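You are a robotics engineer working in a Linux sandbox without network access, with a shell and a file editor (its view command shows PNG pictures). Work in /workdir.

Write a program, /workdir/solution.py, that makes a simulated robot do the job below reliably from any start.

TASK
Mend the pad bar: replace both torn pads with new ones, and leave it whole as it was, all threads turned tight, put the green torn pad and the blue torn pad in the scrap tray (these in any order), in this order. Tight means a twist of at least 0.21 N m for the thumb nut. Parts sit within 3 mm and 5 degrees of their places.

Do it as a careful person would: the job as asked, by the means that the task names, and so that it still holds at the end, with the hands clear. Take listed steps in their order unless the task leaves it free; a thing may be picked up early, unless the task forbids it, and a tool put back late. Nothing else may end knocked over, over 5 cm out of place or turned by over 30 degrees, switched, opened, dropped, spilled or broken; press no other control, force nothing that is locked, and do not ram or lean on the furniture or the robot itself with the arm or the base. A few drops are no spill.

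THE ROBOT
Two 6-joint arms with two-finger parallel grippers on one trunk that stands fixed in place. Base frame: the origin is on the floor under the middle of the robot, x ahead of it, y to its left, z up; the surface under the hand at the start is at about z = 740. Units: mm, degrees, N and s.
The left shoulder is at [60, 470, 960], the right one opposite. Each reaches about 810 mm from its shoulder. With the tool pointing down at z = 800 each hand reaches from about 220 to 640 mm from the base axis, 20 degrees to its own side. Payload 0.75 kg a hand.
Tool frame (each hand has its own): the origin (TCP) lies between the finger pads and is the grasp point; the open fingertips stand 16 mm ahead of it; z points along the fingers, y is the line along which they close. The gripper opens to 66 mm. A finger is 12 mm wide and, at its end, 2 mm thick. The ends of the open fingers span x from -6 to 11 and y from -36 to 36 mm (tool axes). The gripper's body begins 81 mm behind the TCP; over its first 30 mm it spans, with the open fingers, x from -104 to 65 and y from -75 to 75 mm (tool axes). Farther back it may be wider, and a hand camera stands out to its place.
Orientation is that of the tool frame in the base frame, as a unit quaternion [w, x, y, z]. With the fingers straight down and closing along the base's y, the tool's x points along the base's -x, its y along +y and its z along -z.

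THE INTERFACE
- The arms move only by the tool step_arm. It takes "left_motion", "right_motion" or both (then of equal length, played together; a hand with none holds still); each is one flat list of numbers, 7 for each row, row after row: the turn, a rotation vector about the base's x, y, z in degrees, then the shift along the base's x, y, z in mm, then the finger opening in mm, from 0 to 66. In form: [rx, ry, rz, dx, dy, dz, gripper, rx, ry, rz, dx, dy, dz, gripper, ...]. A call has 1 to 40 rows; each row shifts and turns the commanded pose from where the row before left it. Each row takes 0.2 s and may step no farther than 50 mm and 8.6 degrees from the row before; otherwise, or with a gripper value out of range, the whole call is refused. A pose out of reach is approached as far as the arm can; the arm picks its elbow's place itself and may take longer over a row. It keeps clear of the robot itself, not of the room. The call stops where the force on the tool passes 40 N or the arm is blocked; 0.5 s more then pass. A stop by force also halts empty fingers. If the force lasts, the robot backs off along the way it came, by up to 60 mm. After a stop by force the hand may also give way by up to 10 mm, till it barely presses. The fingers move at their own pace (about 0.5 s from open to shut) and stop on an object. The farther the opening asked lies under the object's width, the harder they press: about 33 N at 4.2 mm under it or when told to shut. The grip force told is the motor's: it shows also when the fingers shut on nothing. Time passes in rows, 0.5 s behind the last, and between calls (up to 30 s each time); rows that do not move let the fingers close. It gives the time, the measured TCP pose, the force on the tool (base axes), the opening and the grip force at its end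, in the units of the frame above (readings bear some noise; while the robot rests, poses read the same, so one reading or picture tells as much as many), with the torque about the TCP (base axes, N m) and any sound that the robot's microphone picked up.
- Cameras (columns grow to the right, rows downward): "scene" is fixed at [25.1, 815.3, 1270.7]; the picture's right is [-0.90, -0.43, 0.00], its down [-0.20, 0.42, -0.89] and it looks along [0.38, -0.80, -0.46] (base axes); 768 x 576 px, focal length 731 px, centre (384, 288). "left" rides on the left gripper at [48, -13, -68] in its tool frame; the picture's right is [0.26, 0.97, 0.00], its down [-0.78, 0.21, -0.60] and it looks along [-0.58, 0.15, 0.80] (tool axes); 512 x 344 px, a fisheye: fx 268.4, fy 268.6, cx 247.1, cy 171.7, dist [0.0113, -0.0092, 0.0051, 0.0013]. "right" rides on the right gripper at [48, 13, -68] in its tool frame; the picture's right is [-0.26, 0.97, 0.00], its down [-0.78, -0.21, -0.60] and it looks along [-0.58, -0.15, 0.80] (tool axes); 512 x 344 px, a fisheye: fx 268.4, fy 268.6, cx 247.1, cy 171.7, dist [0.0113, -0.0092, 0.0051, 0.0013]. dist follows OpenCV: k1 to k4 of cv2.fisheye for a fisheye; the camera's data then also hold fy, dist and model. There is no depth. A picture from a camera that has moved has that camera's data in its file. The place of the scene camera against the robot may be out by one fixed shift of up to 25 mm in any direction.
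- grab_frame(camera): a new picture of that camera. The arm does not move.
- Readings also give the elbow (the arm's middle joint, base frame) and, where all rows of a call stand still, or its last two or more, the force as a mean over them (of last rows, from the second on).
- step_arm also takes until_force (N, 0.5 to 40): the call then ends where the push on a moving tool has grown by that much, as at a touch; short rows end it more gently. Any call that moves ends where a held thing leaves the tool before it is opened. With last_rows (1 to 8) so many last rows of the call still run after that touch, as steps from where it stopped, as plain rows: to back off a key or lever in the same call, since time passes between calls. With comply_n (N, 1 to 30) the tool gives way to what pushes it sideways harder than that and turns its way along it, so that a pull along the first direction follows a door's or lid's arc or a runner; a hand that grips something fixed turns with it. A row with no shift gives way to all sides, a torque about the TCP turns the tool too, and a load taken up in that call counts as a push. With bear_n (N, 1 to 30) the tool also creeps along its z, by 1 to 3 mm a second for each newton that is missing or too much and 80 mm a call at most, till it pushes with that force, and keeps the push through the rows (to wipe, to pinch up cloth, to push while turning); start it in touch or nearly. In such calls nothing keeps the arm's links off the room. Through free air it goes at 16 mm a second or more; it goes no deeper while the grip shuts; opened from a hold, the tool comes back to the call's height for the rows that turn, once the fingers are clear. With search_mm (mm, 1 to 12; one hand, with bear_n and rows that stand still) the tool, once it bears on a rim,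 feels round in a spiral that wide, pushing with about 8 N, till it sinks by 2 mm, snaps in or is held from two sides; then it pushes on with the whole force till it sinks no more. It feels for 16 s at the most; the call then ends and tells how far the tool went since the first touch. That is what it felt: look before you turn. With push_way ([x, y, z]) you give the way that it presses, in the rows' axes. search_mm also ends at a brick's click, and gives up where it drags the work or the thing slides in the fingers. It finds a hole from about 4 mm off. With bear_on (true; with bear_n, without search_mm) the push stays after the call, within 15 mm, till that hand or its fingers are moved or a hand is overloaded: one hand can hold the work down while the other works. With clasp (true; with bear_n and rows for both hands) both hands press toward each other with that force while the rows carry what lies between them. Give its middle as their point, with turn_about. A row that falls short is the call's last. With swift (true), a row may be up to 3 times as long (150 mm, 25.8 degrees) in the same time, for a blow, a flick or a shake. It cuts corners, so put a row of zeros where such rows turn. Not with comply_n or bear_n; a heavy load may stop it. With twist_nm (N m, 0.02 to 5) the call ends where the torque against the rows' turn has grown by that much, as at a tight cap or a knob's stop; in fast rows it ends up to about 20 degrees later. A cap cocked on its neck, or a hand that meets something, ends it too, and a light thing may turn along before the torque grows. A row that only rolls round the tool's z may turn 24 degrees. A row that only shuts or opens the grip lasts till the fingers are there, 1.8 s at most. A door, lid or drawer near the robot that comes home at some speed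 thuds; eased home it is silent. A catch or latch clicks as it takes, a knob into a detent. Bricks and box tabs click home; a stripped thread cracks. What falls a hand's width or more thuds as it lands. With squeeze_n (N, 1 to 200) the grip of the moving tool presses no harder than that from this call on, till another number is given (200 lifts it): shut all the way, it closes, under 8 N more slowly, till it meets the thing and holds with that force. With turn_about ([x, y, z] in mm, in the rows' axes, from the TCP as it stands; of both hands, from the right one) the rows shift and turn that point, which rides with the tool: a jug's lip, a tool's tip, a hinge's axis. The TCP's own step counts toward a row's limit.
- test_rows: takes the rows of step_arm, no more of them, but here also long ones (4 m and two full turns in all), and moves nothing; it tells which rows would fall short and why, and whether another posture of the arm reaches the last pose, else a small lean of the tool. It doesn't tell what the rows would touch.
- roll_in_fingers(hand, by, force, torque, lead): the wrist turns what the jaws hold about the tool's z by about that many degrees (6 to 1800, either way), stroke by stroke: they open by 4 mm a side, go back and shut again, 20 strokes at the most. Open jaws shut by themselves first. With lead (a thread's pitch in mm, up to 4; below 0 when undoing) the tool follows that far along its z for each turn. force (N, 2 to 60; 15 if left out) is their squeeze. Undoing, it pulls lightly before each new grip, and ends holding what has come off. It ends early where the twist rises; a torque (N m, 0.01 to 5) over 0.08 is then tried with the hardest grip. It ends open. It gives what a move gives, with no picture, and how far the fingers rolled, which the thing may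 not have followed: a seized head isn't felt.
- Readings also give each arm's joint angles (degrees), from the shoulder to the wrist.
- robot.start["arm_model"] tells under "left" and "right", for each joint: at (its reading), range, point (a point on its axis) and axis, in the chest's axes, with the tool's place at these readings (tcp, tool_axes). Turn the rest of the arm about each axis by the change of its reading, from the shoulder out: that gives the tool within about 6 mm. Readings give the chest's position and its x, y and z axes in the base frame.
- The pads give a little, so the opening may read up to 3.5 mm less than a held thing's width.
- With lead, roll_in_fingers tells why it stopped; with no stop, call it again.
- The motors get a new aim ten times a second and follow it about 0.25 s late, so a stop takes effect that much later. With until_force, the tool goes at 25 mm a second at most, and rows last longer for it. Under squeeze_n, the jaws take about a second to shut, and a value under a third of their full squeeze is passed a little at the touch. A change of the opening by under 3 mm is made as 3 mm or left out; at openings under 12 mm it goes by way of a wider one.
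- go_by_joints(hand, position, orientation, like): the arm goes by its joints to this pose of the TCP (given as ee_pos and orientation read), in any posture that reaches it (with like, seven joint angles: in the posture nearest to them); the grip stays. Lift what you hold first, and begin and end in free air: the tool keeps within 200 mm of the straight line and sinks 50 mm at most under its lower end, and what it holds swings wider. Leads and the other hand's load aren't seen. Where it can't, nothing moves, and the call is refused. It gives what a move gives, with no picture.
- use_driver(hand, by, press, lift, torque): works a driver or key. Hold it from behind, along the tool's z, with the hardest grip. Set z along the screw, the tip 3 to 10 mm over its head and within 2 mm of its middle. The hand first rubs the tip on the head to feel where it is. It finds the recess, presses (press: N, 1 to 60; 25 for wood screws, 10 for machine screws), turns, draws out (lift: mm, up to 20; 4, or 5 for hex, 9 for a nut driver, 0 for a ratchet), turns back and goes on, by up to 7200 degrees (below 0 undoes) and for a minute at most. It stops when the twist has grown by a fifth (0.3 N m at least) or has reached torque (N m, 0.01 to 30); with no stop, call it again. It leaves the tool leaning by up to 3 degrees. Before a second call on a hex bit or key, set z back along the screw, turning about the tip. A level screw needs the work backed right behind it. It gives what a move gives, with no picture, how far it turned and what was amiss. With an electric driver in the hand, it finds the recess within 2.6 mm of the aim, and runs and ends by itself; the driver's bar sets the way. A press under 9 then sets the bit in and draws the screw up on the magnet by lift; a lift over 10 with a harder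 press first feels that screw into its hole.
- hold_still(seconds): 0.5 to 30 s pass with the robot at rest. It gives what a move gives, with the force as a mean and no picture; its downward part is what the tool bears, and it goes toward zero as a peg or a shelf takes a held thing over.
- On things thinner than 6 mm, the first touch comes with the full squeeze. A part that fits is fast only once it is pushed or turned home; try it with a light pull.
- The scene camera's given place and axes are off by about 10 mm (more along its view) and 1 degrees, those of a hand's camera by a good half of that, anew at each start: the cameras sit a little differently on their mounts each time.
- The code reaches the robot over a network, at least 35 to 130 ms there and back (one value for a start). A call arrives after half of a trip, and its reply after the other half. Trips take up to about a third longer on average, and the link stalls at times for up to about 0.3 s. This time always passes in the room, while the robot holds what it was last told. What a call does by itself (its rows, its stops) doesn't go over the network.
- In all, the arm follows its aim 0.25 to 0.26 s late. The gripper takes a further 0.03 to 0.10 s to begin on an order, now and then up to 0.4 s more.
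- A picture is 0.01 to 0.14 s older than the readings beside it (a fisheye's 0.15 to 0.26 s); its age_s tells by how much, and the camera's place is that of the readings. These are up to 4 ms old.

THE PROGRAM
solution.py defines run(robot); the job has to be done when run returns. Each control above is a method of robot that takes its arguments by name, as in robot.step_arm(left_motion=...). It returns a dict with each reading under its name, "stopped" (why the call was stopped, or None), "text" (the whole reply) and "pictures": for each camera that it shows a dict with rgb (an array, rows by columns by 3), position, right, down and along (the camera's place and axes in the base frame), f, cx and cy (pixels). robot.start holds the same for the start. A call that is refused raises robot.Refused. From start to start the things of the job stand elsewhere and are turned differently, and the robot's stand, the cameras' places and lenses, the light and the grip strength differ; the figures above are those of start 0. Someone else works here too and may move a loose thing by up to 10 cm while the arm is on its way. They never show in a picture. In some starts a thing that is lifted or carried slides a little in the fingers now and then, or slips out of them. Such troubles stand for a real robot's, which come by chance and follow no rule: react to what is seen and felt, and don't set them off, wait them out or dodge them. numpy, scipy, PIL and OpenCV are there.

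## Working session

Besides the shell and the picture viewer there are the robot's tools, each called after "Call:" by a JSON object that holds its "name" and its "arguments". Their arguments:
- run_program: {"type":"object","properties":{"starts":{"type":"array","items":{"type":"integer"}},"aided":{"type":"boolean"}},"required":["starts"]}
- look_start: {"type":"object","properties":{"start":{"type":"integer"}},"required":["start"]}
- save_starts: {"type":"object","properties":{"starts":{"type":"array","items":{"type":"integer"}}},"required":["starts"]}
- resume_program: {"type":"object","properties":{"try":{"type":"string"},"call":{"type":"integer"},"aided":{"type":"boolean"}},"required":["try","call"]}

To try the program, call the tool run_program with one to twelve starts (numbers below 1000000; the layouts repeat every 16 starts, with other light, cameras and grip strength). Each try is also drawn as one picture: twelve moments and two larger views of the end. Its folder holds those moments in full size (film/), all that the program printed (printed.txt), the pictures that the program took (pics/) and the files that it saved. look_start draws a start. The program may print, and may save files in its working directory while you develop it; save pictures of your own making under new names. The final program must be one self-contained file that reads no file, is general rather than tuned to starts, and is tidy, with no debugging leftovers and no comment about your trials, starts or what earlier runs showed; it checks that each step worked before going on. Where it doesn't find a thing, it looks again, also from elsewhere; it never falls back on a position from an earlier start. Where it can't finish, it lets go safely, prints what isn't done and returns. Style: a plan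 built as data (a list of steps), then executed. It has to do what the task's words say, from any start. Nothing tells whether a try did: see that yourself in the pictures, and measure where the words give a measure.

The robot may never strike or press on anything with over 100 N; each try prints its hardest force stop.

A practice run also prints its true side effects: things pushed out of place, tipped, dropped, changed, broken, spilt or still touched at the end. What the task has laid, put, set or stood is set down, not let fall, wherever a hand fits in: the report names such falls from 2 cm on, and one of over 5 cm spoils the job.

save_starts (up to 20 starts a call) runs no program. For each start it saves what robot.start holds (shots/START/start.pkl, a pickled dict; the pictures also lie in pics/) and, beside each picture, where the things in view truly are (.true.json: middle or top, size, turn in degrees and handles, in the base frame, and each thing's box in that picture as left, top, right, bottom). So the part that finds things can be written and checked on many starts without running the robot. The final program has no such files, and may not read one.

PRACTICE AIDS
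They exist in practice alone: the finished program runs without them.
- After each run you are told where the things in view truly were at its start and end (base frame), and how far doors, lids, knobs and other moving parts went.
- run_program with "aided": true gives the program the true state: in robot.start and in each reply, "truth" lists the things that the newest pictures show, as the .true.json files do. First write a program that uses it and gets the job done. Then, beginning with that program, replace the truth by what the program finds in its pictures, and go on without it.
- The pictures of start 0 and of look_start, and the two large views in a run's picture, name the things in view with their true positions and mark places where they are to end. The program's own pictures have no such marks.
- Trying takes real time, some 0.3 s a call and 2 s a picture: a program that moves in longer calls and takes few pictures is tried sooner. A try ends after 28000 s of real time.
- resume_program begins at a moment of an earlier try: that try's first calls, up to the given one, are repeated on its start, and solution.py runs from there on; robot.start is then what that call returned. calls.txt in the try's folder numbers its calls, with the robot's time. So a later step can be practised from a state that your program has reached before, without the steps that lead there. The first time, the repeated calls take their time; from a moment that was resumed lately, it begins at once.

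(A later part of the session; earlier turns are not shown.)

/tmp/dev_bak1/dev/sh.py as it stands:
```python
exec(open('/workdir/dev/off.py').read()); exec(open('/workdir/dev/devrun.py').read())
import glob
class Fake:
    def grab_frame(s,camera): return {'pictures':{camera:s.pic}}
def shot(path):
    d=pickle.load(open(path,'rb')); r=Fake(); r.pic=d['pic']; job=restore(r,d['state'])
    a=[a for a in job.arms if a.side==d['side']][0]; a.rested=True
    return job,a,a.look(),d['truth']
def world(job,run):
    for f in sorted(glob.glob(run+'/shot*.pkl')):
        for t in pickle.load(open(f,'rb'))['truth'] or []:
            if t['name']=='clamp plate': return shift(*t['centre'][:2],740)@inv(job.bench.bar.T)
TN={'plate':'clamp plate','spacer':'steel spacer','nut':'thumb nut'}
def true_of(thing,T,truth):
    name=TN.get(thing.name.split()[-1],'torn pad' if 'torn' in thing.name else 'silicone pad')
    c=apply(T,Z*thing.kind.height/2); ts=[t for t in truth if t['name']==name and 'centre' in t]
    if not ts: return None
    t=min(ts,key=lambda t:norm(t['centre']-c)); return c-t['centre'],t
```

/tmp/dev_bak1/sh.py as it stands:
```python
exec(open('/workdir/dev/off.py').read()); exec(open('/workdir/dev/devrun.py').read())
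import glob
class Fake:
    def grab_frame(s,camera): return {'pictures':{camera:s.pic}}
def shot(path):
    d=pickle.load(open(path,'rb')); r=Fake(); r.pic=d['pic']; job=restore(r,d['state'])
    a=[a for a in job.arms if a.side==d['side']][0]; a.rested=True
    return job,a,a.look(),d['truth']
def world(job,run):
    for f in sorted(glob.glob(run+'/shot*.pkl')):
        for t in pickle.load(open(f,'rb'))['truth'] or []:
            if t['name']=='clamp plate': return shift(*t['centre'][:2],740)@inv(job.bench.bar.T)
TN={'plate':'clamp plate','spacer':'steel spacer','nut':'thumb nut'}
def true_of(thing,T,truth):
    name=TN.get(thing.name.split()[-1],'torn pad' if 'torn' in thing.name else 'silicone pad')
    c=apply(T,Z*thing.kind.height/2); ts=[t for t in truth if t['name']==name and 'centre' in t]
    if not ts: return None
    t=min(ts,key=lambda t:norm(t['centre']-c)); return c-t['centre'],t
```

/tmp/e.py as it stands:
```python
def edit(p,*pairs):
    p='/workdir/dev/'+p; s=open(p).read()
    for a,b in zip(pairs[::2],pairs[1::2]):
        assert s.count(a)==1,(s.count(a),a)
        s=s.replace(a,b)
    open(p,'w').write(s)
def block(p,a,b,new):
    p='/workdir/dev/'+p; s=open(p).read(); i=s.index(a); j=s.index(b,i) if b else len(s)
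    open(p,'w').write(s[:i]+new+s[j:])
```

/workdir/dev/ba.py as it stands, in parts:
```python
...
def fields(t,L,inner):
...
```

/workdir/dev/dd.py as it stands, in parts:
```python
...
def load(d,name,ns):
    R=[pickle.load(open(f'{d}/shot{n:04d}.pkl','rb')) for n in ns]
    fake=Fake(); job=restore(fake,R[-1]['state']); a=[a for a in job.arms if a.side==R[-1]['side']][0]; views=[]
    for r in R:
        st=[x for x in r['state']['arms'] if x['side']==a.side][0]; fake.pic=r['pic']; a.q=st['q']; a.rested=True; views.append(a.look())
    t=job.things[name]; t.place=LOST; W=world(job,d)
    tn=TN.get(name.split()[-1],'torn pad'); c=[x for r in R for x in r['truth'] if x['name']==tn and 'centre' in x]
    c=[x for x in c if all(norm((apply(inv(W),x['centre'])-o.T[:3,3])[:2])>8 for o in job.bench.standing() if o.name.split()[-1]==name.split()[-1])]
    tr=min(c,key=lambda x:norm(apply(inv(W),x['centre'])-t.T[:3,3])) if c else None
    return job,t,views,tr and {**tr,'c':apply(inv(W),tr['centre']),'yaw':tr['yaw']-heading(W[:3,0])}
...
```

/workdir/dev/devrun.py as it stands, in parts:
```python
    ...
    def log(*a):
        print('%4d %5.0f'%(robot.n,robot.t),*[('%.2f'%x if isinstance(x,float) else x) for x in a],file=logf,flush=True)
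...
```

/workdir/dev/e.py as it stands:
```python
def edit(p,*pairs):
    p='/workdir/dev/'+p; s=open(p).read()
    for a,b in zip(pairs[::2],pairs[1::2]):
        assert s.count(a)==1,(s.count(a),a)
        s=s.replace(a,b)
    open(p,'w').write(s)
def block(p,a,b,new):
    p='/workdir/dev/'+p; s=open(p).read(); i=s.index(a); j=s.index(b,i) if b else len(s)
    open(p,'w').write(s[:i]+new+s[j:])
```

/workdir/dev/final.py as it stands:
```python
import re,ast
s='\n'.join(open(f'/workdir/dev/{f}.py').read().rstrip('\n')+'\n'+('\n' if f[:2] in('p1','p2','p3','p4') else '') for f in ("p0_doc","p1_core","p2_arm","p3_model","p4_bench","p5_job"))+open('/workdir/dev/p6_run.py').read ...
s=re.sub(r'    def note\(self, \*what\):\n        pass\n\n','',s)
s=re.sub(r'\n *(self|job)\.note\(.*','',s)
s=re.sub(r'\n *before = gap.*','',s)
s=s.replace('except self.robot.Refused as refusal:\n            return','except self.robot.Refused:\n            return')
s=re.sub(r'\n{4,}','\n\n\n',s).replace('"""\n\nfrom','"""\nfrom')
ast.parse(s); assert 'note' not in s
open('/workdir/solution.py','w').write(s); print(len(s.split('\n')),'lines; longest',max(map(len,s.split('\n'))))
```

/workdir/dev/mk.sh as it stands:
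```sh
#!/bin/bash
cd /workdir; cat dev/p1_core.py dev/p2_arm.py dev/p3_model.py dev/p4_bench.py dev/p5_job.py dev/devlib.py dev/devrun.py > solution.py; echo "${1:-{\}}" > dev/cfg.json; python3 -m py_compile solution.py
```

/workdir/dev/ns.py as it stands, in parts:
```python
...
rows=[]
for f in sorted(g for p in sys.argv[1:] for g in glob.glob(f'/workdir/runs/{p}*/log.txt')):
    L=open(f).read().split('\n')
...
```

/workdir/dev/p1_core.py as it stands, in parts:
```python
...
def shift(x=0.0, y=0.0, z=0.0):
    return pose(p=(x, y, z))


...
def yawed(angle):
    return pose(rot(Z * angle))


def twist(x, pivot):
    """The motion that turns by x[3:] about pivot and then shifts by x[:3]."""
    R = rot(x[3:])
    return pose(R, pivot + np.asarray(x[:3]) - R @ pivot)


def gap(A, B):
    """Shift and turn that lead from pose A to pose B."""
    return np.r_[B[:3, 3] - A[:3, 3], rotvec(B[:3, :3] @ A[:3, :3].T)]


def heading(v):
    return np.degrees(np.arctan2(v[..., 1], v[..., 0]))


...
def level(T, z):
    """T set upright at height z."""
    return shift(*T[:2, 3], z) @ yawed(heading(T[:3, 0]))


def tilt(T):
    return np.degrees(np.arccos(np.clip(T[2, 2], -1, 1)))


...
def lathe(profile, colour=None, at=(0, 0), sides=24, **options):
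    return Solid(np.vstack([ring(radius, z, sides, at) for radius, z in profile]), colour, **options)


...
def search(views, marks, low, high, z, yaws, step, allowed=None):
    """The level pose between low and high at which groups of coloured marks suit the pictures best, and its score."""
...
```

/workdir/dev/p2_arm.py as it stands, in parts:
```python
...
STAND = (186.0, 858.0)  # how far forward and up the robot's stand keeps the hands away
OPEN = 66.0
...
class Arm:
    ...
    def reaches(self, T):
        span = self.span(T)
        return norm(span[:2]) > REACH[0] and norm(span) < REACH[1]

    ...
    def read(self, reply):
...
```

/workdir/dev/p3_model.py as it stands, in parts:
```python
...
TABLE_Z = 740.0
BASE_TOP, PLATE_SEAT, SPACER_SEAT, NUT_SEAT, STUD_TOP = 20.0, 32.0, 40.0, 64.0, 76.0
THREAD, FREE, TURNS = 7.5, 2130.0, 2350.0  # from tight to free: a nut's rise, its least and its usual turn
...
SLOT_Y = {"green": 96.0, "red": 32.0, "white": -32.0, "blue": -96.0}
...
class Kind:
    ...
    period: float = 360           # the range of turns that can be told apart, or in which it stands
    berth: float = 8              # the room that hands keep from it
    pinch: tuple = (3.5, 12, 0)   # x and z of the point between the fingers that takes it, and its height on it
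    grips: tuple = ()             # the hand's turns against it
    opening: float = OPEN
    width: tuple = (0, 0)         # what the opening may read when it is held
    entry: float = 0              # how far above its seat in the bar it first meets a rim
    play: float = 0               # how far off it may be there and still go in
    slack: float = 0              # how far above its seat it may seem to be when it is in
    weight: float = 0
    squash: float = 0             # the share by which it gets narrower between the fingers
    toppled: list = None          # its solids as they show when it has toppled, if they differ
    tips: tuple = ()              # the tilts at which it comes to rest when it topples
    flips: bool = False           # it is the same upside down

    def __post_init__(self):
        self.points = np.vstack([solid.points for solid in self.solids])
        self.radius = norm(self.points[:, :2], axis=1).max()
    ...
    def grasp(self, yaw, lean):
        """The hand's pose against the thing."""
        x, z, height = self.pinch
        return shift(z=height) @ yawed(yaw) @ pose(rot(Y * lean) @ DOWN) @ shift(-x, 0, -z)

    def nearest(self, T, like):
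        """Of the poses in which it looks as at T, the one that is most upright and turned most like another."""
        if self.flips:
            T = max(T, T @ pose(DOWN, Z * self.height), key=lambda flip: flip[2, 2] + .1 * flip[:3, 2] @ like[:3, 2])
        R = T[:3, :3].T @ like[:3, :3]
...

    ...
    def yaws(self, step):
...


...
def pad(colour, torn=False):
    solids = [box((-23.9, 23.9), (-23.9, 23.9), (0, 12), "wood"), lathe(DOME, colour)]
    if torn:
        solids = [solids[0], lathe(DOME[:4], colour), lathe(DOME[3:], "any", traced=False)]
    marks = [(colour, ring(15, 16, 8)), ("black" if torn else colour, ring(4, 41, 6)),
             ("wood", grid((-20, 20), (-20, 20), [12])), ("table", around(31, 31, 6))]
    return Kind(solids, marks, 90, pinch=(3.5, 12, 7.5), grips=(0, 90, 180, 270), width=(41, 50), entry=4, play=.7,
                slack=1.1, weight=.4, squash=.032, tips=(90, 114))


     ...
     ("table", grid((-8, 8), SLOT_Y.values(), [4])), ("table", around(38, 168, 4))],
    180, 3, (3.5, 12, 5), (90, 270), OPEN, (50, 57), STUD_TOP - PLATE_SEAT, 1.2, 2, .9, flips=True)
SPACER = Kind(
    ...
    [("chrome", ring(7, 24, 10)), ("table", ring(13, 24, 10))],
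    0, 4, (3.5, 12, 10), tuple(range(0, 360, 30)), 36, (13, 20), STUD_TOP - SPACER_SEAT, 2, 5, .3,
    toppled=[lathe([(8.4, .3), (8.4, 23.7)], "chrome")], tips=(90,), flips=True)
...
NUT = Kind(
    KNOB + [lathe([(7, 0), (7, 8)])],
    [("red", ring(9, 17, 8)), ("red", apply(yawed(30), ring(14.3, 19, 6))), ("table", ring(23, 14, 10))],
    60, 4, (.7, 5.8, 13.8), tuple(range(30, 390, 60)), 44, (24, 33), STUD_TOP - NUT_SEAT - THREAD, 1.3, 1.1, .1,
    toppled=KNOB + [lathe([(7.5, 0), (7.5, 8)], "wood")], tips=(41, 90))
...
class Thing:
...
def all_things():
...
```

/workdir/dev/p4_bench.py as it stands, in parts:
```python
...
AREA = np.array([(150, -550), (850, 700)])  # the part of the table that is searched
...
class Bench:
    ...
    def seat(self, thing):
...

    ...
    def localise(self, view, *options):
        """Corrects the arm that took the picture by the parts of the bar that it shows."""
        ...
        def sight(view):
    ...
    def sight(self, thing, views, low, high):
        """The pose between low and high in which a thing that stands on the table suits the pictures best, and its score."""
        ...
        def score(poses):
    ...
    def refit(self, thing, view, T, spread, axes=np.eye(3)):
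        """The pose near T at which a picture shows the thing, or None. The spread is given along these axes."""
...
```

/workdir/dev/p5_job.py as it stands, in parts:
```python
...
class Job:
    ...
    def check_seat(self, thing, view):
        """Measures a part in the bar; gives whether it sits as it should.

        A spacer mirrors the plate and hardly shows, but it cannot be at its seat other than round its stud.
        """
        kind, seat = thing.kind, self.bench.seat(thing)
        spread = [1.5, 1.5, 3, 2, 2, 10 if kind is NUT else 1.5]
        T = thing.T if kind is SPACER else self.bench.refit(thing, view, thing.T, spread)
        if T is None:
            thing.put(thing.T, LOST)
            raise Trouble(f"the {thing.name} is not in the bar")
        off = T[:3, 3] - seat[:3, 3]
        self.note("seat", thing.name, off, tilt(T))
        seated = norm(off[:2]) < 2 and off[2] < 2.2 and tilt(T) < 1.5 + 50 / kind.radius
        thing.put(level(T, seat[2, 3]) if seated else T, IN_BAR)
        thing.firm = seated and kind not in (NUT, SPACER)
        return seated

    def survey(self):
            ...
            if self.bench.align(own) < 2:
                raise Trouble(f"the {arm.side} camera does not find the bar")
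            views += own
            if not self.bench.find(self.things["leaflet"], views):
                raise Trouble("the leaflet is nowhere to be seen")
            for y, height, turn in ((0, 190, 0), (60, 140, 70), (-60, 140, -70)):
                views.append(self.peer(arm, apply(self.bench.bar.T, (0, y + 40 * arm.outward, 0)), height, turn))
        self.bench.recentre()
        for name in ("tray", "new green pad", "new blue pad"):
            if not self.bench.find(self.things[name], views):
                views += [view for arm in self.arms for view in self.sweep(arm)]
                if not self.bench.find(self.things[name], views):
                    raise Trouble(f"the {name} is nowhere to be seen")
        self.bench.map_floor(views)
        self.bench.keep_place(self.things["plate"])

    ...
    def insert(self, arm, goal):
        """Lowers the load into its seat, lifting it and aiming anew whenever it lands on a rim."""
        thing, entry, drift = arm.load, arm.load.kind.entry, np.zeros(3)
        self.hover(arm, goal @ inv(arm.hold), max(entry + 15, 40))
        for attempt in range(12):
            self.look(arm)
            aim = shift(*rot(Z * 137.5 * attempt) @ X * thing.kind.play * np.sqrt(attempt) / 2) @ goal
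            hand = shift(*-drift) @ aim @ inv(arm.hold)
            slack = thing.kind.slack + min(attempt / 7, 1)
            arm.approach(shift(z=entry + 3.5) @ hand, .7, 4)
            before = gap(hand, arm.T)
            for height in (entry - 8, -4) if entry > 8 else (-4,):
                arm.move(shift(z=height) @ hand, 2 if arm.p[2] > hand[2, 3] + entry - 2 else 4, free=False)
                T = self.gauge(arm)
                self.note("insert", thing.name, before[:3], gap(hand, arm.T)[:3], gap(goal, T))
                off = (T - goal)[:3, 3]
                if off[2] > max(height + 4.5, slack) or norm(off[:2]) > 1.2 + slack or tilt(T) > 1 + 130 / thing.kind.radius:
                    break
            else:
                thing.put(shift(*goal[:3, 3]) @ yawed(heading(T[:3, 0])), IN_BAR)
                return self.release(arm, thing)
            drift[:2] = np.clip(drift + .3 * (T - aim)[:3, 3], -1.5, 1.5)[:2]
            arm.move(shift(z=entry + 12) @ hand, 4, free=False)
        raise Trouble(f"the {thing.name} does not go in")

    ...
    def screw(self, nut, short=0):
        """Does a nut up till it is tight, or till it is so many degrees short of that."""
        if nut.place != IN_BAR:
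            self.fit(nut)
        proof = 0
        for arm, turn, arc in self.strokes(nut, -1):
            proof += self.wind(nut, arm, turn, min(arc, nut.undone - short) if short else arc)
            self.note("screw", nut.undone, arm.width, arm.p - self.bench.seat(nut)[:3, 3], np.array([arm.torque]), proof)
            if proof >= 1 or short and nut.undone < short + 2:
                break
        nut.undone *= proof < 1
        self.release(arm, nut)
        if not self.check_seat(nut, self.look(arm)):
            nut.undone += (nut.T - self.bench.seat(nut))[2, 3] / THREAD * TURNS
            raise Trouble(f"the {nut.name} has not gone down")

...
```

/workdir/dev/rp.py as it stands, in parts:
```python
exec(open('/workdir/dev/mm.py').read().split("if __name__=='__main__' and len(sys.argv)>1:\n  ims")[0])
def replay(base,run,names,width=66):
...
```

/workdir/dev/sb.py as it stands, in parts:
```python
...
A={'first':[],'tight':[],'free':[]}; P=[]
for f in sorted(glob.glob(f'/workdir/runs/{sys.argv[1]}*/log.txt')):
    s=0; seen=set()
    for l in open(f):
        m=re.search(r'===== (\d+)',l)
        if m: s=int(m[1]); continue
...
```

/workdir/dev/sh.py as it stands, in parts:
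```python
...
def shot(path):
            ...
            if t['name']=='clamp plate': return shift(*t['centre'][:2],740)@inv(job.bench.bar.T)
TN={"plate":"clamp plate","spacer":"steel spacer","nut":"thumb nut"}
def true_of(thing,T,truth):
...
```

```bash
cd /workdir; cat dev/mm.py; ls runs | sed 's/_.*//' | uniq -c | tail -22 | tr '\n' ' '; du -sh runs; df -h /workdir | tail -1
```

```text
exec(open('/workdir/dev/sh.py').read())
Arm.note=lambda *a:None
def marks(v,bodies,others,k):
    im=cv2.resize(np.ascontiguousarray(v.rgb[...,::-1]),None,fx=k,fy=k,interpolation=cv2.INTER_CUBIC); im=(255*(im/255.)**.7).astype(np.uint8)
    p,n,i,o=visible_edges(v,bodies,others+v.fingers()); u=v.pixel(p); off,ok=seek_edges(v,u,n,i,o,3)
    for uu,nn,f,g in zip(u,n,off,ok):
        c=(0,255,0) if g and abs(f)<1.2 else (0,255,255) if g else (255,0,255)
        cv2.circle(im,tuple(np.rint((uu+.5)*k-.5).astype(int)),2,c,-1)
        if g: cv2.line(im,tuple(np.rint((uu+.5)*k-.5).astype(int)),tuple(np.rint((uu+nn*f+.5)*k-.5).astype(int)),c,1)
    return im
if __name__=='__main__' and len(sys.argv)>1:
  ims=[]
  for arg in sys.argv[1:]:
    run,n,name=arg.split(':'); job,a,v,tr=shot(f'/workdir/runs/{run}/shot{int(n):04d}.pkl'); b=job.bench
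    if name=='bar':
        if a.load: job.check_hold(a,v)
        fit=fit_bodies([v],*b.landmarks(v),v.hand[:3,3],[3,3,3,1,1,1],(20,10,5,3,3)); L,O=b.landmarks(v); print(fit.share,fit.found)
        ims.append(cv2.resize(marks(v,[(s,fit.D@T) for s,T in L],O,2),(896,602)))
    else:
        t=b.things[name]; b.localise(v); b.note=lambda w,t,s,f: print(f.share,f.found)
        T=b.refit(t,v,t.T,[1.5,1.5,3,2,2,10]); T=t.T if T is None else T
        im=marks(v,t.bodies(T),b.bodies(t),6); ims.append(cv2.getRectSubPix(im,(896,602),tuple(6*float(x) for x in v.pixel(t.middle))))
  ims+=[ims[0]*0]*(len(ims)%2); cv2.imwrite('/tmp/g.png',np.vstack([np.hstack(ims[i:i+2]) for i in range(0,len(ims),2)]))
      1 039       2 040       1 041       2 042       1 043      12 044       1 045       1 046       8 047      12 048      12 049       4 050      12 051       4 052       8 053      10 054      10 055      12 056      10 057       1 058       1 059       6 060 13G	runs
/dev/vda        252G   14G   68G  17% /
```

```bash
cd /workdir; cat dev/sh.py; cat > dev/lm.py <<'E'
# how the landmark poses after refitting bear on the nut as measured when tight
exec(open('/workdir/dev/mm.py').read().split("if __name__")[0])
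import re
res={k:[] for k in 'now flat half nominal fixedonly'.split()}; E={k:[] for k in ('now','flat','nominal')}
for d in sorted(g for p in sys.argv[1:] for g in glob.glob(f'/workdir/runs/{p}*')):
    if not os.path.exists(d+'/log.txt'): continue
    last={}; nuts=[]; s=0
    for l in open(d+'/log.txt'):
        m=re.search(r'===== (\d+)',l)
        if m: s=int(m[1]); continue
        m=re.match(r' *(\d+) +\d+ seat (.*?) \[',l)
        if m and s>=8:
            if 'nut' in m[2]:
                if s in(18,) or s==17: nuts.append((s,int(m[1]),m[2]))
            elif 'spacer' not in m[2]: last[m[2]]=int(m[1])
    if not {'plate','new blue pad','new green pad'}<=set(last) or not nuts: continue
    nuts=[[x for x in nuts if x[0]==17][-1]]+[x for x in nuts if x[0]==18][:1]
    P={'now':{},'flat':{},'half':{},'nominal':{},'fixedonly':{}}
    try:
      for name in ('new blue pad','new green pad','plate'):
        job,a,v,tr=shot(f'{d}/shot{last[name]:04d}.pkl'); b=job.bench; t=b.things[name]; seat=b.seat(t)
        for k in P['flat']: b.things[k].T=P['flat'][k]
        b.localise(v); T=b.refit(t,v,t.T,[1.5,1.5,3,2,2,1.5]); P['now'][name]=level(T,seat[2,3])
        P['flat'][name]=b.refit(t,v,P['now'][name],[.7,.7,.01,.01,.01,.5 if name=='plate' else 1])
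        P['nominal'][name]=t.kind.nearest(seat,T); P['fixedonly'][name]=P['now'][name]
        P['half'][name]=twist(gap(P['nominal'][name],P['flat'][name])*.6,seat[:3,3])@P['nominal'][name]
        tt=true_of(t,shift(*(np.array([x for x in tr if x['name']=='steel spacer' or 1][0]['centre'])*0))@T,tr)
        bar=np.array([(435,200),(485,200),(485,50),(485,200),(435,50),(435,100),(335,150),(385,150),(535,200),(385,50),(535,150),(385,100),(385,200),(485,100),(435,100),(385,100)][int(d.split('start')[1])%16])
        true=np.array(tt[1]['centre'][:2])-bar-t.seat[:2,3]
        for k in E: E[k].append((inv(b.bar.T)@P[k][name])[:2,3]-t.seat[:2,3]-true)
      for s,n,name in nuts:
        for k in res:
            job,a,v,tr=shot(f'{d}/shot{n:04d}.pkl'); b=job.bench; t=b.things[name]; t.undone=0
            for nm,T in P[k].items(): b.things[nm].T=T; b.things[nm].firm=k!='fixedonly'
            a.doubt=a.doubt*3+np.diag(np.r_[[.2]*6,[.7]*3,[0]*8]**2)
            b.localise(v); T=b.refit(t,v,t.T,[1.5,1.5,3,2,2,10])
            res[k].append(gap(b.seat(t),T)[:3] if T is not None else [np.nan]*3)
    except Exception as e: print(d,repr(e))
for k,v in E.items(): v=np.array(v); print('pose err',k,len(v),[np.sqrt((v[i::3]**2).mean(0)) for i in range(3)])
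for k,v in res.items(): v=np.array(v); print(k,len(v),np.nanmean(v,0),np.nanstd(v,0),np.nanmin(v[:,2]),np.nanmax(v[:,2]),np.nanmax(np.hypot(*v[:,:2].T)))
E
time python3 dev/lm.py 057 060 055 051
```

```text
exec(open('/workdir/dev/off.py').read()); exec(open('/workdir/dev/devrun.py').read())
import glob
class Fake:
    def grab_frame(s,camera): return {'pictures':{camera:s.pic}}
def shot(path):
    d=pickle.load(open(path,'rb')); r=Fake(); r.pic=d['pic']; job=restore(r,d['state'])
    a=[a for a in job.arms if a.side==d['side']][0]; a.rested=True
    return job,a,a.look(),d['truth']
def world(job,run):
    for f in sorted(glob.glob(run+'/shot*.pkl')):
        for t in pickle.load(open(f,'rb'))['truth'] or []:
            if t['name']=='clamp plate': return shift(*t['centre'][:2],740)@inv(job.bench.bar.T)
TN={"plate":"clamp plate","spacer":"steel spacer","nut":"thumb nut"}
def true_of(thing,T,truth):
    name=TN.get(thing.name.split()[-1],'torn pad' if 'torn' in thing.name else 'silicone pad')
    c=apply(T,Z*thing.kind.height/2); ts=[t for t in truth if t['name']==name and 'centre' in t]
    if not ts: return None
    t=min(ts,key=lambda t:norm(t['centre']-c)); return c-t['centre'],t
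pose err now 84 [array([0.52, 0.56]), array([0.48, 0.85]), array([0.52, 0.47])]
pose err flat 84 [array([0.51, 0.43]), array([0.44, 0.57]), array([0.54, 0.54])]
pose err nominal 84 [array([0.87, 0.38]), array([0.8 , 0.63]), array([0.63, 0.68])]
now 56 [ 0.1   0.21 -0.86] [0.6  0.4  0.62] -2.578058485665906 0.37810748676758976 1.6885939109259287
flat 56 [ 0.07  0.15 -0.92] [0.6  0.36 0.63] -2.548933459050545 0.12259853634873252 1.7129201449863096
half 56 [ 0.08  0.1  -0.88] [0.5  0.33 0.52] -2.2925109371499275 0.16685410982108806 1.494960259860655
nominal 56 [ 0.11 -0.01 -0.82] [0.53 0.35 0.54] -2.2925109371499275 0.5187524673041253 1.3258968245568705
fixedonly 56 [ 0.09  0.24 -1.07] [0.53 0.47 0.92] -3.398941043747982 0.30391160653539373 1.9312856759841803
real	2m6.810s
user	2m3.664s
sys	0m3.033s
```

```bash
cd /workdir; cat > dev/is.py <<'E'
import glob,re,sys,numpy as np
np.set_printoptions(precision=1,suppress=True,linewidth=220)
arr=lambda l:[np.array(x.split(),float) for x in re.findall(r'\[([^\]]*)\]',l)]
I={}; S={}
for f in sorted(g for p in sys.argv[1:] for g in glob.glob(f'/workdir/runs/{p}*/log.txt')):
    L=open(f).read().split('\n'); s=0
    for i,l in enumerate(L):
        m=re.search(r'===== (\d+)',l)
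        if m: s=int(m[1]); continue
        m=re.search(r' (insert|seat) .*?(nut|pad|plate|spacer)',l)
        if not m: continue
        a=arr(l)
        if m[1]=='insert':
            nx=next((x for x in L[i+1:i+9] if ' seat ' in x or ' insert ' in x or 'TROUBLE' in x),'')
            if a[2][2]<9: I.setdefault(m[2],[]).append((a[2][2],np.hypot(*a[2][:2]),' seat ' in nx,np.hypot(*a[2][3:5])))
        elif s>7: S.setdefault(m[2],[]).append((a[0][2],np.hypot(*a[0][:2]),float(l.split()[-1])))
for k,v in I.items():
    v=np.array(v); a=v[v[:,2]>0]; r=v[v[:,2]==0]
    print(k,'accepted',len(a),'z',np.percentile(a[:,0],[0,5,50,95]),np.sort(a[:,0])[-5:],'lat',np.sort(a[:,1])[-5:],'tilt',np.sort(a[:,3])[-3:])
    r=r[np.argsort(r[:,0])]; print('   rejected',len(r),' '.join('%.1f/%.1f'%(x[0],x[1]) for x in r[:30]))
for k,v in S.items():
    v=np.array(v); print(k,'seat',len(v),'z',np.sort(v[:,0])[:2],np.median(v[:,0]).round(1),np.sort(v[:,0])[-8:],'lat',np.sort(v[:,1])[-8:],'tilt',np.sort(v[:,2])[-6:])
E
python3 dev/is.py 048 05 060
```

```text
pad accepted 145 z [-0.5 -0.3  0.6  1.1] [1.2 1.2 1.2 1.3 1.5] lat [1.8 1.9 1.9 1.9 2.6] tilt [3.9 4.1 4.4]
   rejected 96 1.1/0.5 1.2/0.5 1.2/0.8 1.3/1.8 1.3/0.9 1.3/0.5 1.3/1.6 1.4/2.3 1.4/1.3 1.5/0.8 1.5/1.4 1.6/1.3 1.6/1.2 1.7/1.3 1.7/0.6 1.7/2.0 1.8/0.9 1.8/1.7 1.9/0.9 1.9/1.2 2.4/1.3 2.4/1.5 2.4/0.5 2.5/1.7 2.7/5.0 2.7/1.0 2.8/1.1 3.0/3.1 3.1/2.0 3.1/1.3
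plate accepted 65 z [-0.7 -0.3  0.1  1.4] [1.3 1.4 1.6 1.7 1.7] lat [1.2 1.2 1.3 1.3 2.8] tilt [1.3 1.4 1.4]
   rejected 2 0.8/1.8 3.3/1.0
spacer accepted 131 z [-3.8 -2.4 -0.4  1.7] [1.9 2.  2.2 3.7 3.7] lat [2.7 2.7 2.7 2.8 2.8] tilt [3.6 3.9 4.1]
   rejected 0 
nut accepted 98 z [-2.2 -1.6 -0.5  0.2] [0.3 0.3 0.6 0.8 1.4] lat [1.9 2.7 2.8 2.8 3. ] tilt [2.5 2.5 4.2]
   rejected 34 -2.5/3.8 -2.1/3.5 -0.9/4.1 0.7/3.8 1.8/2.9 1.9/2.2 2.1/2.4 2.1/2.9 2.1/1.4 2.2/0.7 2.2/1.4 2.3/2.4 2.3/2.6 2.3/2.1 2.4/1.1 2.4/2.6 2.4/2.2 2.4/0.6 2.5/2.1 2.6/1.5 2.6/1.7 2.6/4.9 2.8/5.0 2.9/4.9 2.9/1.5 3.4/3.2 3.5/1.1 3.8/2.4 4.0/0.5 4.4/3.2
pad seat 211 z [-1.2 -0.9] 0.7 [1.7 1.7 1.7 1.8 1.9 1.9 2.  2.7] lat [1.4 1.6 1.7 1.7 1.8 1.9 1.9 2.4] tilt [2.3 2.3 2.4 2.6 2.8 2.9]
plate seat 72 z [-3.1 -1.5] -0.1 [0.6 0.6 0.7 0.7 0.7 0.7 0.9 0.9] lat [1.2 1.2 1.3 1.3 1.5 1.5 1.6 2. ] tilt [1.  1.1 1.1 1.1 1.4 1.6]
spacer seat 137 z [0. 0.] 0.0 [0. 0. 0. 0. 0. 0. 0. 0.] lat [0. 0. 0. 0. 0. 0. 0. 0.] tilt [0. 0. 0. 0. 0. 0.]
nut seat 599 z [-3.4 -3.1] -1.0 [0.4 0.6 0.6 0.7 0.9 0.9 1.  1. ] lat [1.8 1.9 2.  2.  2.1 2.3 2.5 2.8] tilt [1.2 1.2 1.2 1.3 1.3 1.3]
```

```bash
cd /workdir; python3 - <<'E'
exec(open('dev/e.py').read())
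edit('p3_model.py',
"    slack: float = 0              # how far above its seat it may seem to be when it is in\n",
"    slack: tuple = ()             # how far above its seat it may seem when it is in, held and let go, and how far beside it\n",
"slack=1.1, weight","slack=(1.1, 2.2, 2), weight",
"STUD_TOP - PLATE_SEAT, 1.2, 2, .9,","STUD_TOP - PLATE_SEAT, 1.2, (2, 2.2, 2), .9,",
"STUD_TOP - SPACER_SEAT, 2, 5, .3,","STUD_TOP - SPACER_SEAT, 2, (5, 5, 5), .3,",
"THREAD, 1.3, 1.1, .1,","THREAD, 1.3, (.7, 1.3, 3.5), .1,")
edit('p5_job.py',
"seated = norm(off[:2]) < 2 and off[2] < 2.2 and","seated = off[2] < kind.slack[1] and norm(off[:2]) < kind.slack[2] and",
"            slack = thing.kind.slack + min(attempt / 7, 1)\n",
"            above, _, beside = np.multiply(thing.kind.slack, 1 + attempt / 14)\n",
"if off[2] > max(height + 4.5, slack) or norm(off[:2]) > 1.2 + slack or","if off[2] > max(height + 4.5, above) or norm(off[:2]) > beside + .8 or")
E
grep -n "slack" dev/p*.py
```

```text
dev/p3_model.py:24:    slack: tuple = ()             # how far above its seat it may seem when it is in, held and let go, and how far beside it
dev/p3_model.py:83:                slack=(1.1, 2.2, 2), weight=.4, squash=.032, tips=(90, 114))
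dev/p5_job.py:198:        seated = off[2] < kind.slack[1] and norm(off[:2]) < kind.slack[2] and tilt(T) < 1.5 + 50 / kind.radius
dev/p5_job.py:363:            above, _, beside = np.multiply(thing.kind.slack, 1 + attempt / 14)
```

```bash
cd /workdir; python3 - <<'E'
exec(open('dev/e.py').read())
edit('p5_job.py',"nut.undone += (nut.T - self.bench.seat(nut))[2, 3] / THREAD * TURNS","nut.undone += max((nut.T - self.bench.seat(nut))[2, 3], 0) / THREAD * TURNS")
E
python3 dev/final.py; awk 'length>120{print FILENAME": "FNR": "length": "$0}' dev/p[0-6]_*.py | grep -v 'note(' | cut -c5-
```

```text
1953 lines; longest 133
p1_core.py: 425: 126:     What is to be expected says nothing, nor does print on white or what lies beyond the table. bare tells where that reaches.
p1_core.py: 437: 124:     """The poses after each has been nudged toward a better score, the best first. A nudge of 1 mm goes with these turns."""
p2_arm.py: 11: 122: # Variances of an arm's errors: six joint zeros, the fingers' frame on the wrist (6), droop with reach (2), the stand (3).
p2_arm.py: 218: 130:         """Refines the arm's errors from a picture of landmarks, starting with the hand moved by guess; gives whether it could."""
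p3_model.py: 8: 131: DOME = [(18.8, 12), (18.6, 19.1), (17.6, 25.2), (15.8, 31.2), (13.55, 36.3), (10.65, 40.3), (7.85, 43.7), (4.75, 45.7), (.1, 46.4)]
p3_model.py: 24: 124:     slack: tuple = ()             # how far above its seat it may seem when it is in, held and let go, and how far beside it
p3_model.py: 89: 129:     + [box((-44.3, -33.2), (y - 20.1, y + 20.1), (20.1, 20.2), colour, traced=colour != "white") for colour, y in SLOT_Y.items()]
p3_model.py: 104: 133:     [lathe([(9, 23.9), (9, 24)], "chrome"), lathe([(5, 24.1), (5, 24.2)], "any"), lathe([(9, 0), (9, 23.8)], "table", traced=False)],
p3_model.py: 113: 123:     60, 4, (.7, 5.8, 13.8), tuple(range(30, 390, 60)), 44, (24, 33), STUD_TOP - NUT_SEAT - THREAD, 1.3, (.7, 1.3, 3.5), .1,
p3_model.py: 160: 127:         things += [Thing(f"{side} spacer", SPACER, shift(0, y, SPACER_SEAT)), Thing(f"{side} nut", NUT, shift(0, y, NUT_SEAT))]
p3_model.py: 164: 123:             things += [Thing(f"torn {colour} pad", pad(colour, True), seat), Thing(f"new {colour} pad", pad(colour), seat)]
p4_bench.py: 61: 121:         self.whim = 0      # how much chance goes into the choice of a grasp, so that one that has failed is not repeated
p4_bench.py: 76: 124:         return min([points[:, 2].min() - TABLE_Z, np.maximum(points[:, 0] - AREA[0, 0], points[:, 2] - STAND[1] + 30).min()]
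p4_bench.py: 91: 121:         """The motion from where a hand is read to where the bar shows it. In contact, an arm bends beyond its motors."""
p4_bench.py: 120: 127:         D = shift(*given.mean(0)) @ yawed(heading(given[0] - given[1]) - heading(found[0] - found[1])) @ shift(*-found.mean(0))
p4_bench.py: 127: 125:         """The pose between low and high in which a thing that stands on the table suits the pictures best, and its score."""
p4_bench.py: 131: 122:                       kind.yaws(np.degrees(kind.grain / kind.radius)), kind.grain, lambda cells: 1 - lookup(taken, cells))
p4_bench.py: 136: 126:         T, score = self.sight(thing, views, *(AREA if within is None else (thing.T[:2, 3] - within, thing.T[:2, 3] + within)))
p4_bench.py: 190: 124:                 at = np.rint(((points - middle) @ poses[:, :3, :3].transpose(0, 2, 1) + poses[:, None, :3, 3] - low) / step)
p4_bench.py: 191: 128:                 total += tally[np.ravel_multi_index(np.moveaxis(at.astype(int), -1, 0), shape, mode="clip")].mean(1) / len(skin)
p4_bench.py: 206: 123:         """Whether a thing can lie at T: not in the table or another thing, not in the air, and a spacer not on its rim."""
p4_bench.py: 215: 132:         """Poses near these at which the thing can lie, one for each place, with how well the pictures show them; the best first."""
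p4_bench.py: 290: 124:         """(cost, arm, grasp, pose) for each grasp that suits the thing at one of the poses and at start, cheapest first."""
p4_bench.py: 310: 122:         """The cost and pose of a free place for the thing in the grasp G, where one of the onward ways can take it up."""
p4_bench.py: 320: 128:         costs += (norm(cells - thing.T[:2, 3], axis=1) + abs(turns[:, None]) * (1 + kind.radius / 60)) / (150 - kind.radius / 2)
p4_bench.py: 354: 123:         grasps = np.array([shift(y=y) @ kind.grasp(yaw, lean) for y, yaw, lean in product(ys, yaws, range(-180, 180, 10))])
p4_bench.py: 422: 123:                 grasps = [NUT.grasp(middle + turn, lean) for turn in np.linspace(-arc / 2 - 5, arc / 2 + 5, arc // 20 + 1)]
p5_job.py: 9: 129: # N m beyond the wrist's own friction: as a nut begins to bind, on average while the fingers slip round it, and when it is tight.
p5_job.py: 259: 122:         """Picks a thing up; gives the arm and where it is to take it, which is one of the goals or on the way to them."""
p5_job.py: 337: 122:         """Sets the load down on the table, at a free place if none is given. One that is left tipped has to be sought."""
p5_job.py: 371: 125:                 if off[2] > max(height + 4.5, above) or norm(off[:2]) > beside + .8 or tilt(T) > 1 + 130 / thing.kind.radius:
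```

```bash
cd /workdir; cp solution.py /tmp/before.py; python3 - <<'E'
exec(open('dev/e.py').read())
edit('p1_core.py',
"    What is to be expected says nothing, nor does print on white or what lies beyond the table. bare tells where that reaches.",
"    What is to be expected says nothing, nor does print on white or what lies beyond the table.\n    bare tells where the table reaches.",
'"""The poses after each has been nudged toward a better score, the best first. A nudge of 1 mm goes with these turns."""',
'"""The poses after each has been nudged toward a better score, the best first. 1 mm goes with these turns."""')
edit('p2_arm.py',
"# Variances of an arm's errors: six joint zeros, the fingers' frame on the wrist (6), droop with reach (2), the stand (3).",
"# Variances of an arm's errors: joint zeros (6), the fingers' frame on the wrist (6), droop with reach (2), stand (3).",
'''"""Refines the arm's errors from a picture of landmarks, starting with the hand moved by guess; gives whether it could."""''',
'''"""Refines the arm's errors from a picture of landmarks, the hand moved by guess; gives whether it could."""''')
edit('p3_model.py',
"(13.55, 36.3), (10.65, 40.3), (7.85","(13.55, 36.3), (10.65, 40.3),\n        (7.85",
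"    slack: tuple = ()             # how far above its seat it may seem when it is in, held and let go, and how far beside it",
"    slack: tuple = ()             # how far off its seat it may seem when it is in: above it, held and free, and beside",
'''colour, traced=colour != "white") for colour, y in SLOT_Y.items()]''','''colour, traced=colour != "white")\n       for colour, y in SLOT_Y.items()]''',
'''"any"), lathe([(9, 0), (9, 23.8)], "table", traced=False)],''','''"any"),\n     lathe([(9, 0), (9, 23.8)], "table", traced=False)],''',
'''    return Kind(solids, marks, 90, pinch=(3.5, 12, 7.5), grips=(0, 90, 180, 270), width=(41, 50), entry=4, play=.7,
                slack=(1.1, 2.2, 2), weight''','''    return Kind(solids, marks, period=90, pinch=(3.5, 12, 7.5), grips=(0, 90, 180, 270), width=(41, 50), entry=4,
                play=.7, slack=(1.1, 2.2, 2), weight''',
"    180, 3, (3.5, 12, 5), (90, 270), OPEN, (50, 57), STUD_TOP - PLATE_SEAT, 1.2, (2, 2.2, 2), .9, flips=True)",
"    period=180, berth=3, pinch=(3.5, 12, 5), grips=(90, 270), width=(50, 57), entry=STUD_TOP - PLATE_SEAT, play=1.2,\n    slack=(2, 2.2, 2), weight=.9, flips=True)",
"    0, 4, (3.5, 12, 10), tuple(range(0, 360, 30)), 36, (13, 20), STUD_TOP - SPACER_SEAT, 2, (5, 5, 5), .3,\n",
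"    period=0, berth=4, pinch=(3.5, 12, 10), grips=tuple(range(0, 360, 30)), opening=36, width=(13, 20),\n    entry=STUD_TOP - SPACER_SEAT, play=2, slack=(5, 5, 5), weight=.3,\n",
"    60, 4, (.7, 5.8, 13.8), tuple(range(30, 390, 60)), 44, (24, 33), STUD_TOP - NUT_SEAT - THREAD, 1.3, (.7, 1.3, 3.5), .1,\n",
"    period=60, berth=4, pinch=(.7, 5.8, 13.8), grips=tuple(range(30, 390, 60)), opening=44, width=(24, 33),\n    entry=STUD_TOP - NUT_SEAT - THREAD, play=1.3, slack=(.7, 1.3, 3.5), weight=.1,\n",
"    180, 4)\n","    period=180, berth=4)\n",
'''SPACER_SEAT)), Thing(f"{side} nut"''','''SPACER_SEAT)),\n                   Thing(f"{side} nut"''',
'''pad(colour, True), seat), Thing(f"new''','''pad(colour, True), seat),\n                       Thing(f"new''')
edit('p4_bench.py',
"# how much chance goes into the choice of a grasp, so that one that has failed is not repeated","# how much chance goes into the choice of a grasp, so as not to repeat one that has failed",
'''        return min([points[:, 2].min() - TABLE_Z, np.maximum(points[:, 0] - AREA[0, 0], points[:, 2] - STAND[1] + 30).min()]
''','''        stand = np.maximum(points[:, 0] - AREA[0, 0], points[:, 2] - STAND[1] + 30).min()
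        return min([points[:, 2].min() - TABLE_Z, stand]
''',
"shows it. In contact, an arm bends beyond its motors.","shows it: in contact, an arm bends.",
"        D = shift(*given.mean(0)) @ yawed(heading(given[0] - given[1]) - heading(found[0] - found[1])) @ shift(*-found.mean(0))",
"        turn = heading(given[0] - given[1]) - heading(found[0] - found[1])\n        D = shift(*given.mean(0)) @ yawed(turn) @ shift(*-found.mean(0))",
"The pose between low and high in which a thing that stands on the table suits the pictures best, and its score.","The pose on the table, between low and high, in which a thing suits the pictures best, and its score.",
"kind.yaws(np.degrees(kind.grain / kind.radius)), kind.grain, lambda cells","kind.yaws(np.degrees(kind.grain / kind.radius)), kind.grain,\n                      lambda cells",
"        T, score = self.sight(thing, views, *(AREA if within is None else (thing.T[:2, 3] - within, thing.T[:2, 3] + within)))",
"        low, high = AREA if within is None else (thing.T[:2, 3] - within, thing.T[:2, 3] + within)\n        T, score = self.sight(thing, views, low, high)",
'''                at = np.rint(((points - middle) @ poses[:, :3, :3].transpose(0, 2, 1) + poses[:, None, :3, 3] - low) / step)
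                total += tally[np.ravel_multi_index(np.moveaxis(at.astype(int), -1, 0), shape, mode="clip")].mean(1) / len(skin)
''','''                at = (points - middle) @ poses[:, :3, :3].transpose(0, 2, 1) + poses[:, None, :3, 3]
                index = np.moveaxis(np.rint((at - low) / step).astype(int), -1, 0)
                total += tally[np.ravel_multi_index(index, shape, mode="clip")].mean(1) / len(skin)
''',
"not in the table or another thing, not in the air, and a spacer not on its rim.","not in the table, another thing or the air, and a spacer not on its rim.",
"Poses near these at which the thing can lie, one for each place, with how well the pictures show them; the best first.","Poses near these at which the thing can lie, one for each place, with their merits; the best first.",
"(cost, arm, grasp, pose) for each grasp that suits the thing at one of the poses and at start, cheapest first.","(cost, arm, grasp, pose) for each grasp that suits the thing at start and at one of the poses, by cost.",
"The cost and pose of a free place for the thing in the grasp G, where one of the onward ways can take it up.","The cost and pose of a free place for the thing in the grasp G, where an onward way can take it up.",
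"        costs += (norm(cells - thing.T[:2, 3], axis=1) + abs(turns[:, None]) * (1 + kind.radius / 60)) / (150 - kind.radius / 2)",
"        journey = norm(cells - thing.T[:2, 3], axis=1) + abs(turns[:, None]) * (1 + kind.radius / 60)\n        costs += journey / (150 - kind.radius / 2)",
"kind.grasp(yaw, lean) for y, yaw, lean in product(ys","kind.grasp(yaw, lean)\n                           for y, yaw, lean in product(ys",
"                grasps = [NUT.grasp(middle + turn, lean) for turn in np.linspace(-arc / 2 - 5, arc / 2 + 5, arc // 20 + 1)]",
"                turns = np.linspace(-arc / 2 - 5, arc / 2 + 5, arc // 20 + 1)\n                grasps = [NUT.grasp(middle + turn, lean) for turn in turns]")
edit('p5_job.py',
"# N m beyond the wrist's own friction: as a nut begins to bind, on average while the fingers slip round it, and when it is tight.",
"# N m beyond the wrist's own friction: as a nut begins to bind, on average while the fingers slip round it, when tight.",
"Picks a thing up; gives the arm and where it is to take it, which is one of the goals or on the way to them.","Picks a thing up; gives the arm and where it is to take it: to one of the goals, or on the way to them.",
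"at a free place if none is given. One that is left tipped has to be sought.","at a free place if none is given. One left tipped has to be sought.",
'''                off = (T - goal)[:3, 3]
                if off[2] > max(height + 4.5, above) or norm(off[:2]) > beside + .8 or tilt(T) > 1 + 130 / thing.kind.radius:''',
'''                off, cocked = (T - goal)[:3, 3], tilt(T) > 1 + 130 / thing.kind.radius
                if cocked or off[2] > max(height + 4.5, above) or norm(off[:2]) > beside + .8:''')
E
python3 dev/final.py; awk 'length>120' solution.py; python3 - <<'E'
import importlib.util,numpy as np,dataclasses
def L(p):
    s=importlib.util.spec_from_file_location('m'+str(len(p)),p); m=importlib.util.module_from_spec(s); import sys; sys.modules[s.name]=m; s.loader.exec_module(m); return m
a,b=L('/tmp/before.py'),L('/workdir/solution.py')
for (k,x),y in zip(a.all_things().items(),b.all_things().values()):
    for f in dataclasses.fields(x.kind):
        if f.name not in('solids','marks','toppled'): assert getattr(x.kind,f.name)==getattr(y.kind,f.name),(k,f.name)
    assert np.allclose(x.kind.points,y.kind.points)
print('same')
E
python3 -m pyflakes solution.py 2>&1 | head; sed -n 1,140p solution.py
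```

```text
1970 lines; longest 120
same
python3.13: No module named pyflakes
"""Mends the pad bar: takes it apart, replaces the two torn pads, puts it together tight and scraps the torn pads.

The arms are soft and their readings are off by millimetres and degrees, so all is measured with the hand cameras:
models of the things are fitted to the edges in each picture, and the bar, which is fixed to the table, is the
landmark by which each arm's errors are learnt. The plan is the list PLAN at the end of the file.
"""
from contextlib import suppress
from dataclasses import dataclass
from functools import partial
from itertools import islice, product

import cv2
import numpy as np
from numpy.linalg import inv, norm
from scipy.spatial import ConvexHull
from scipy.spatial.transform import Rotation

# ---------------------------------------------------------------- rigid motions (mm, degrees)

X, Y, Z = np.eye(3)
DOWN = np.diag([-1.0, 1.0, -1.0])


class Trouble(Exception):
    """A step did not work."""


class Stopped(Trouble):
    """An arm has met something, or has lost its load."""


class NoWay(Trouble):
    """An arm finds no free way, and has not moved."""


def rot(vector):
    return cv2.Rodrigues(np.radians(np.asarray(vector, float)))[0]


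def rotvec(R):
    return Rotation.from_matrix(R).as_rotvec(degrees=True)


def pose(R=np.eye(3), p=(0, 0, 0)):
    T = np.eye(4)
    T[:3, :3], T[:3, 3] = R, p
    return T


def shift(x=0.0, y=0.0, z=0.0):
    return pose(p=(x, y, z))


def apply(T, points):
    return np.asarray(points, float) @ T[:3, :3].T + T[:3, 3]


def yawed(angle):
    return pose(rot(Z * angle))


def twist(x, pivot):
    """The motion that turns by x[3:] about pivot and then shifts by x[:3]."""
    R = rot(x[3:])
    return pose(R, pivot + np.asarray(x[:3]) - R @ pivot)


def gap(A, B):
    """Shift and turn that lead from pose A to pose B."""
    return np.r_[B[:3, 3] - A[:3, 3], rotvec(B[:3, :3] @ A[:3, :3].T)]


def heading(v):
    return np.degrees(np.arctan2(v[..., 1], v[..., 0]))


def wrap(angle, period=360.0):
    return (angle + period / 2) % period - period / 2


def level(T, z):
    """T set upright at height z."""
    return shift(*T[:2, 3], z) @ yawed(heading(T[:3, 0]))


def tilt(T):
    return np.degrees(np.arccos(np.clip(T[2, 2], -1, 1)))


# ---------------------------------------------------------------- pictures

# Middle and spread of log red/green, log blue/green and log brightness (spread down, up), balanced on the table mat.
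COLOURS = {
    "table": ((-.17, -.13, 0.0), (.063, .056, .4, .3)),
    "green": ((-.37, -1.05, -.25), (.15, .45, .8, .6)),
    "red": ((.65, -.11, -.25), (.3, .13, .8, .6)),
    "blue": ((-.25, .40, -.25), (.14, .2, .8, .6)),
    "white": ((.025, -.07, .25), (.07, .07, .45, .4)),
    "wood": ((.17, -.32, -.15), (.095, .14, .8, .55)),
    "yellow": ((.16, -1.0, .05), (.12, .5, .7, .45)),
    "black": ((.01, .01, -1.05), (.12, .12, .7, .45)),
    "metal": ((.02, -.04, .1), (.08, .08, .6, .6)),
    "chrome": ((.01, -.05, -.4), (.085, .085, 1.1, 1.1)),
}
COLOUR = {name: i for i, name in enumerate([*COLOURS, "any"])}
MAT_RGB = np.float32([118, 142, 123])


class View:
    """A picture with its camera's pose and, for each pixel, how well it suits each colour."""

    def __init__(self, picture, T=None):
        self.rgb = picture["rgb"]
        self.h, self.w = self.rgb.shape[:2]
        axes = np.array([picture["right"], picture["down"], picture["along"]]).T
        self.T = pose(axes, picture["position"]) if T is None else T
        self.dist = picture.get("dist")
        self.f = np.array([picture["f"], picture.get("fy", picture["f"])])
        self.c = np.array([picture["cx"], picture["cy"]])
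        smooth = cv2.GaussianBlur(self.rgb.astype(np.float32), (0, 0), 0.7)
        a, b, _ = self.tints(smooth)
        mat = (abs(a + b + .33) < .18) & (abs(a - b + .05) < .35) & (smooth[..., 1] > 50)
        self.img = smooth * MAT_RGB / (np.median(smooth[mat], 0) if mat.sum() > 500 else MAT_RGB)
        a, b, light = self.tints(self.img)
        vivid = np.minimum(1.145 / (1 + 20 / np.maximum(self.img.mean(2), 1)), 1)  # colours fade in the shade
        like = np.dstack([np.exp(-.5 * (((a - m[0] * vivid) / s[0]) ** 2 + ((b - m[1] * vivid) / s[1]) ** 2
                                        + ((light - m[2]) / np.where(light < m[2], s[2], s[3])) ** 2))
                          for m, s in COLOURS.values()])
        like /= like + .25 * like.max(2, keepdims=True) + .003
        self.like = np.dstack([like, np.full_like(a, .8)]).astype(np.float16)
        self.clear = np.ones((self.h // 4, self.w // 4), bool)
        self.known = self.depth = None

    @staticmethod
    def tints(img):
        log = np.log(img + 10)
        return log[..., 0] - log[..., 1], log[..., 2] - log[..., 1], np.log((img.mean(2) + 10) / 138)

    def bend(self, angle):
        return np.polyval([*self.dist[::-1], 1], angle * angle)
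```

```bash
cd /workdir; cat > dev/chk.py <<'E'
import symtable,builtins,re,ast
src=open('/workdir/solution.py').read(); top=symtable.symtable(src,'s','exec'); defined={s.get_name() for s in top.get_symbols() if s.is_assigned() or s.is_imported() or s.is_namespace()}
used=set()
def walk(t):
    for s in t.get_symbols():
        if s.is_referenced() and (s.is_global() or t is top): used.add(s.get_name())
    for c in t.get_children(): walk(c)
    if t.get_type()=='function':
        for s in t.get_symbols():
            if s.is_local() and not s.is_referenced() and not s.is_parameter() and s.get_name()!='_' and not any(s.get_name() in c.get_identifiers() for c in t.get_children()): print('unused local',t.get_name(),s.get_name())
walk(top); print('undefined',used-defined-set(dir(builtins)),'unused',defined-used)
for n in ast.walk(ast.parse(src)):
    if isinstance(n,ast.FunctionDef) and len(re.findall(r'\b'+n.name+r'\b',src))<2: print('unused def',n.name)
E
python3 dev/chk.py; cp solution.py dev/bak/final_061.py
```

```text
unused local __init__ light
unused local __init__ vivid
unused local hit y
unused local misses D
unused local edges moved
unused local __post_init__ axis
unused local ways ends
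unused local spot space
unused local spot sole
unused local spot shared
unused local tray_places bodies
unused local tray_places sides
unused local tray_places height
undefined set() unused {'FINGER_HULLS', 't', 'run'}
unused def __post_init__
```

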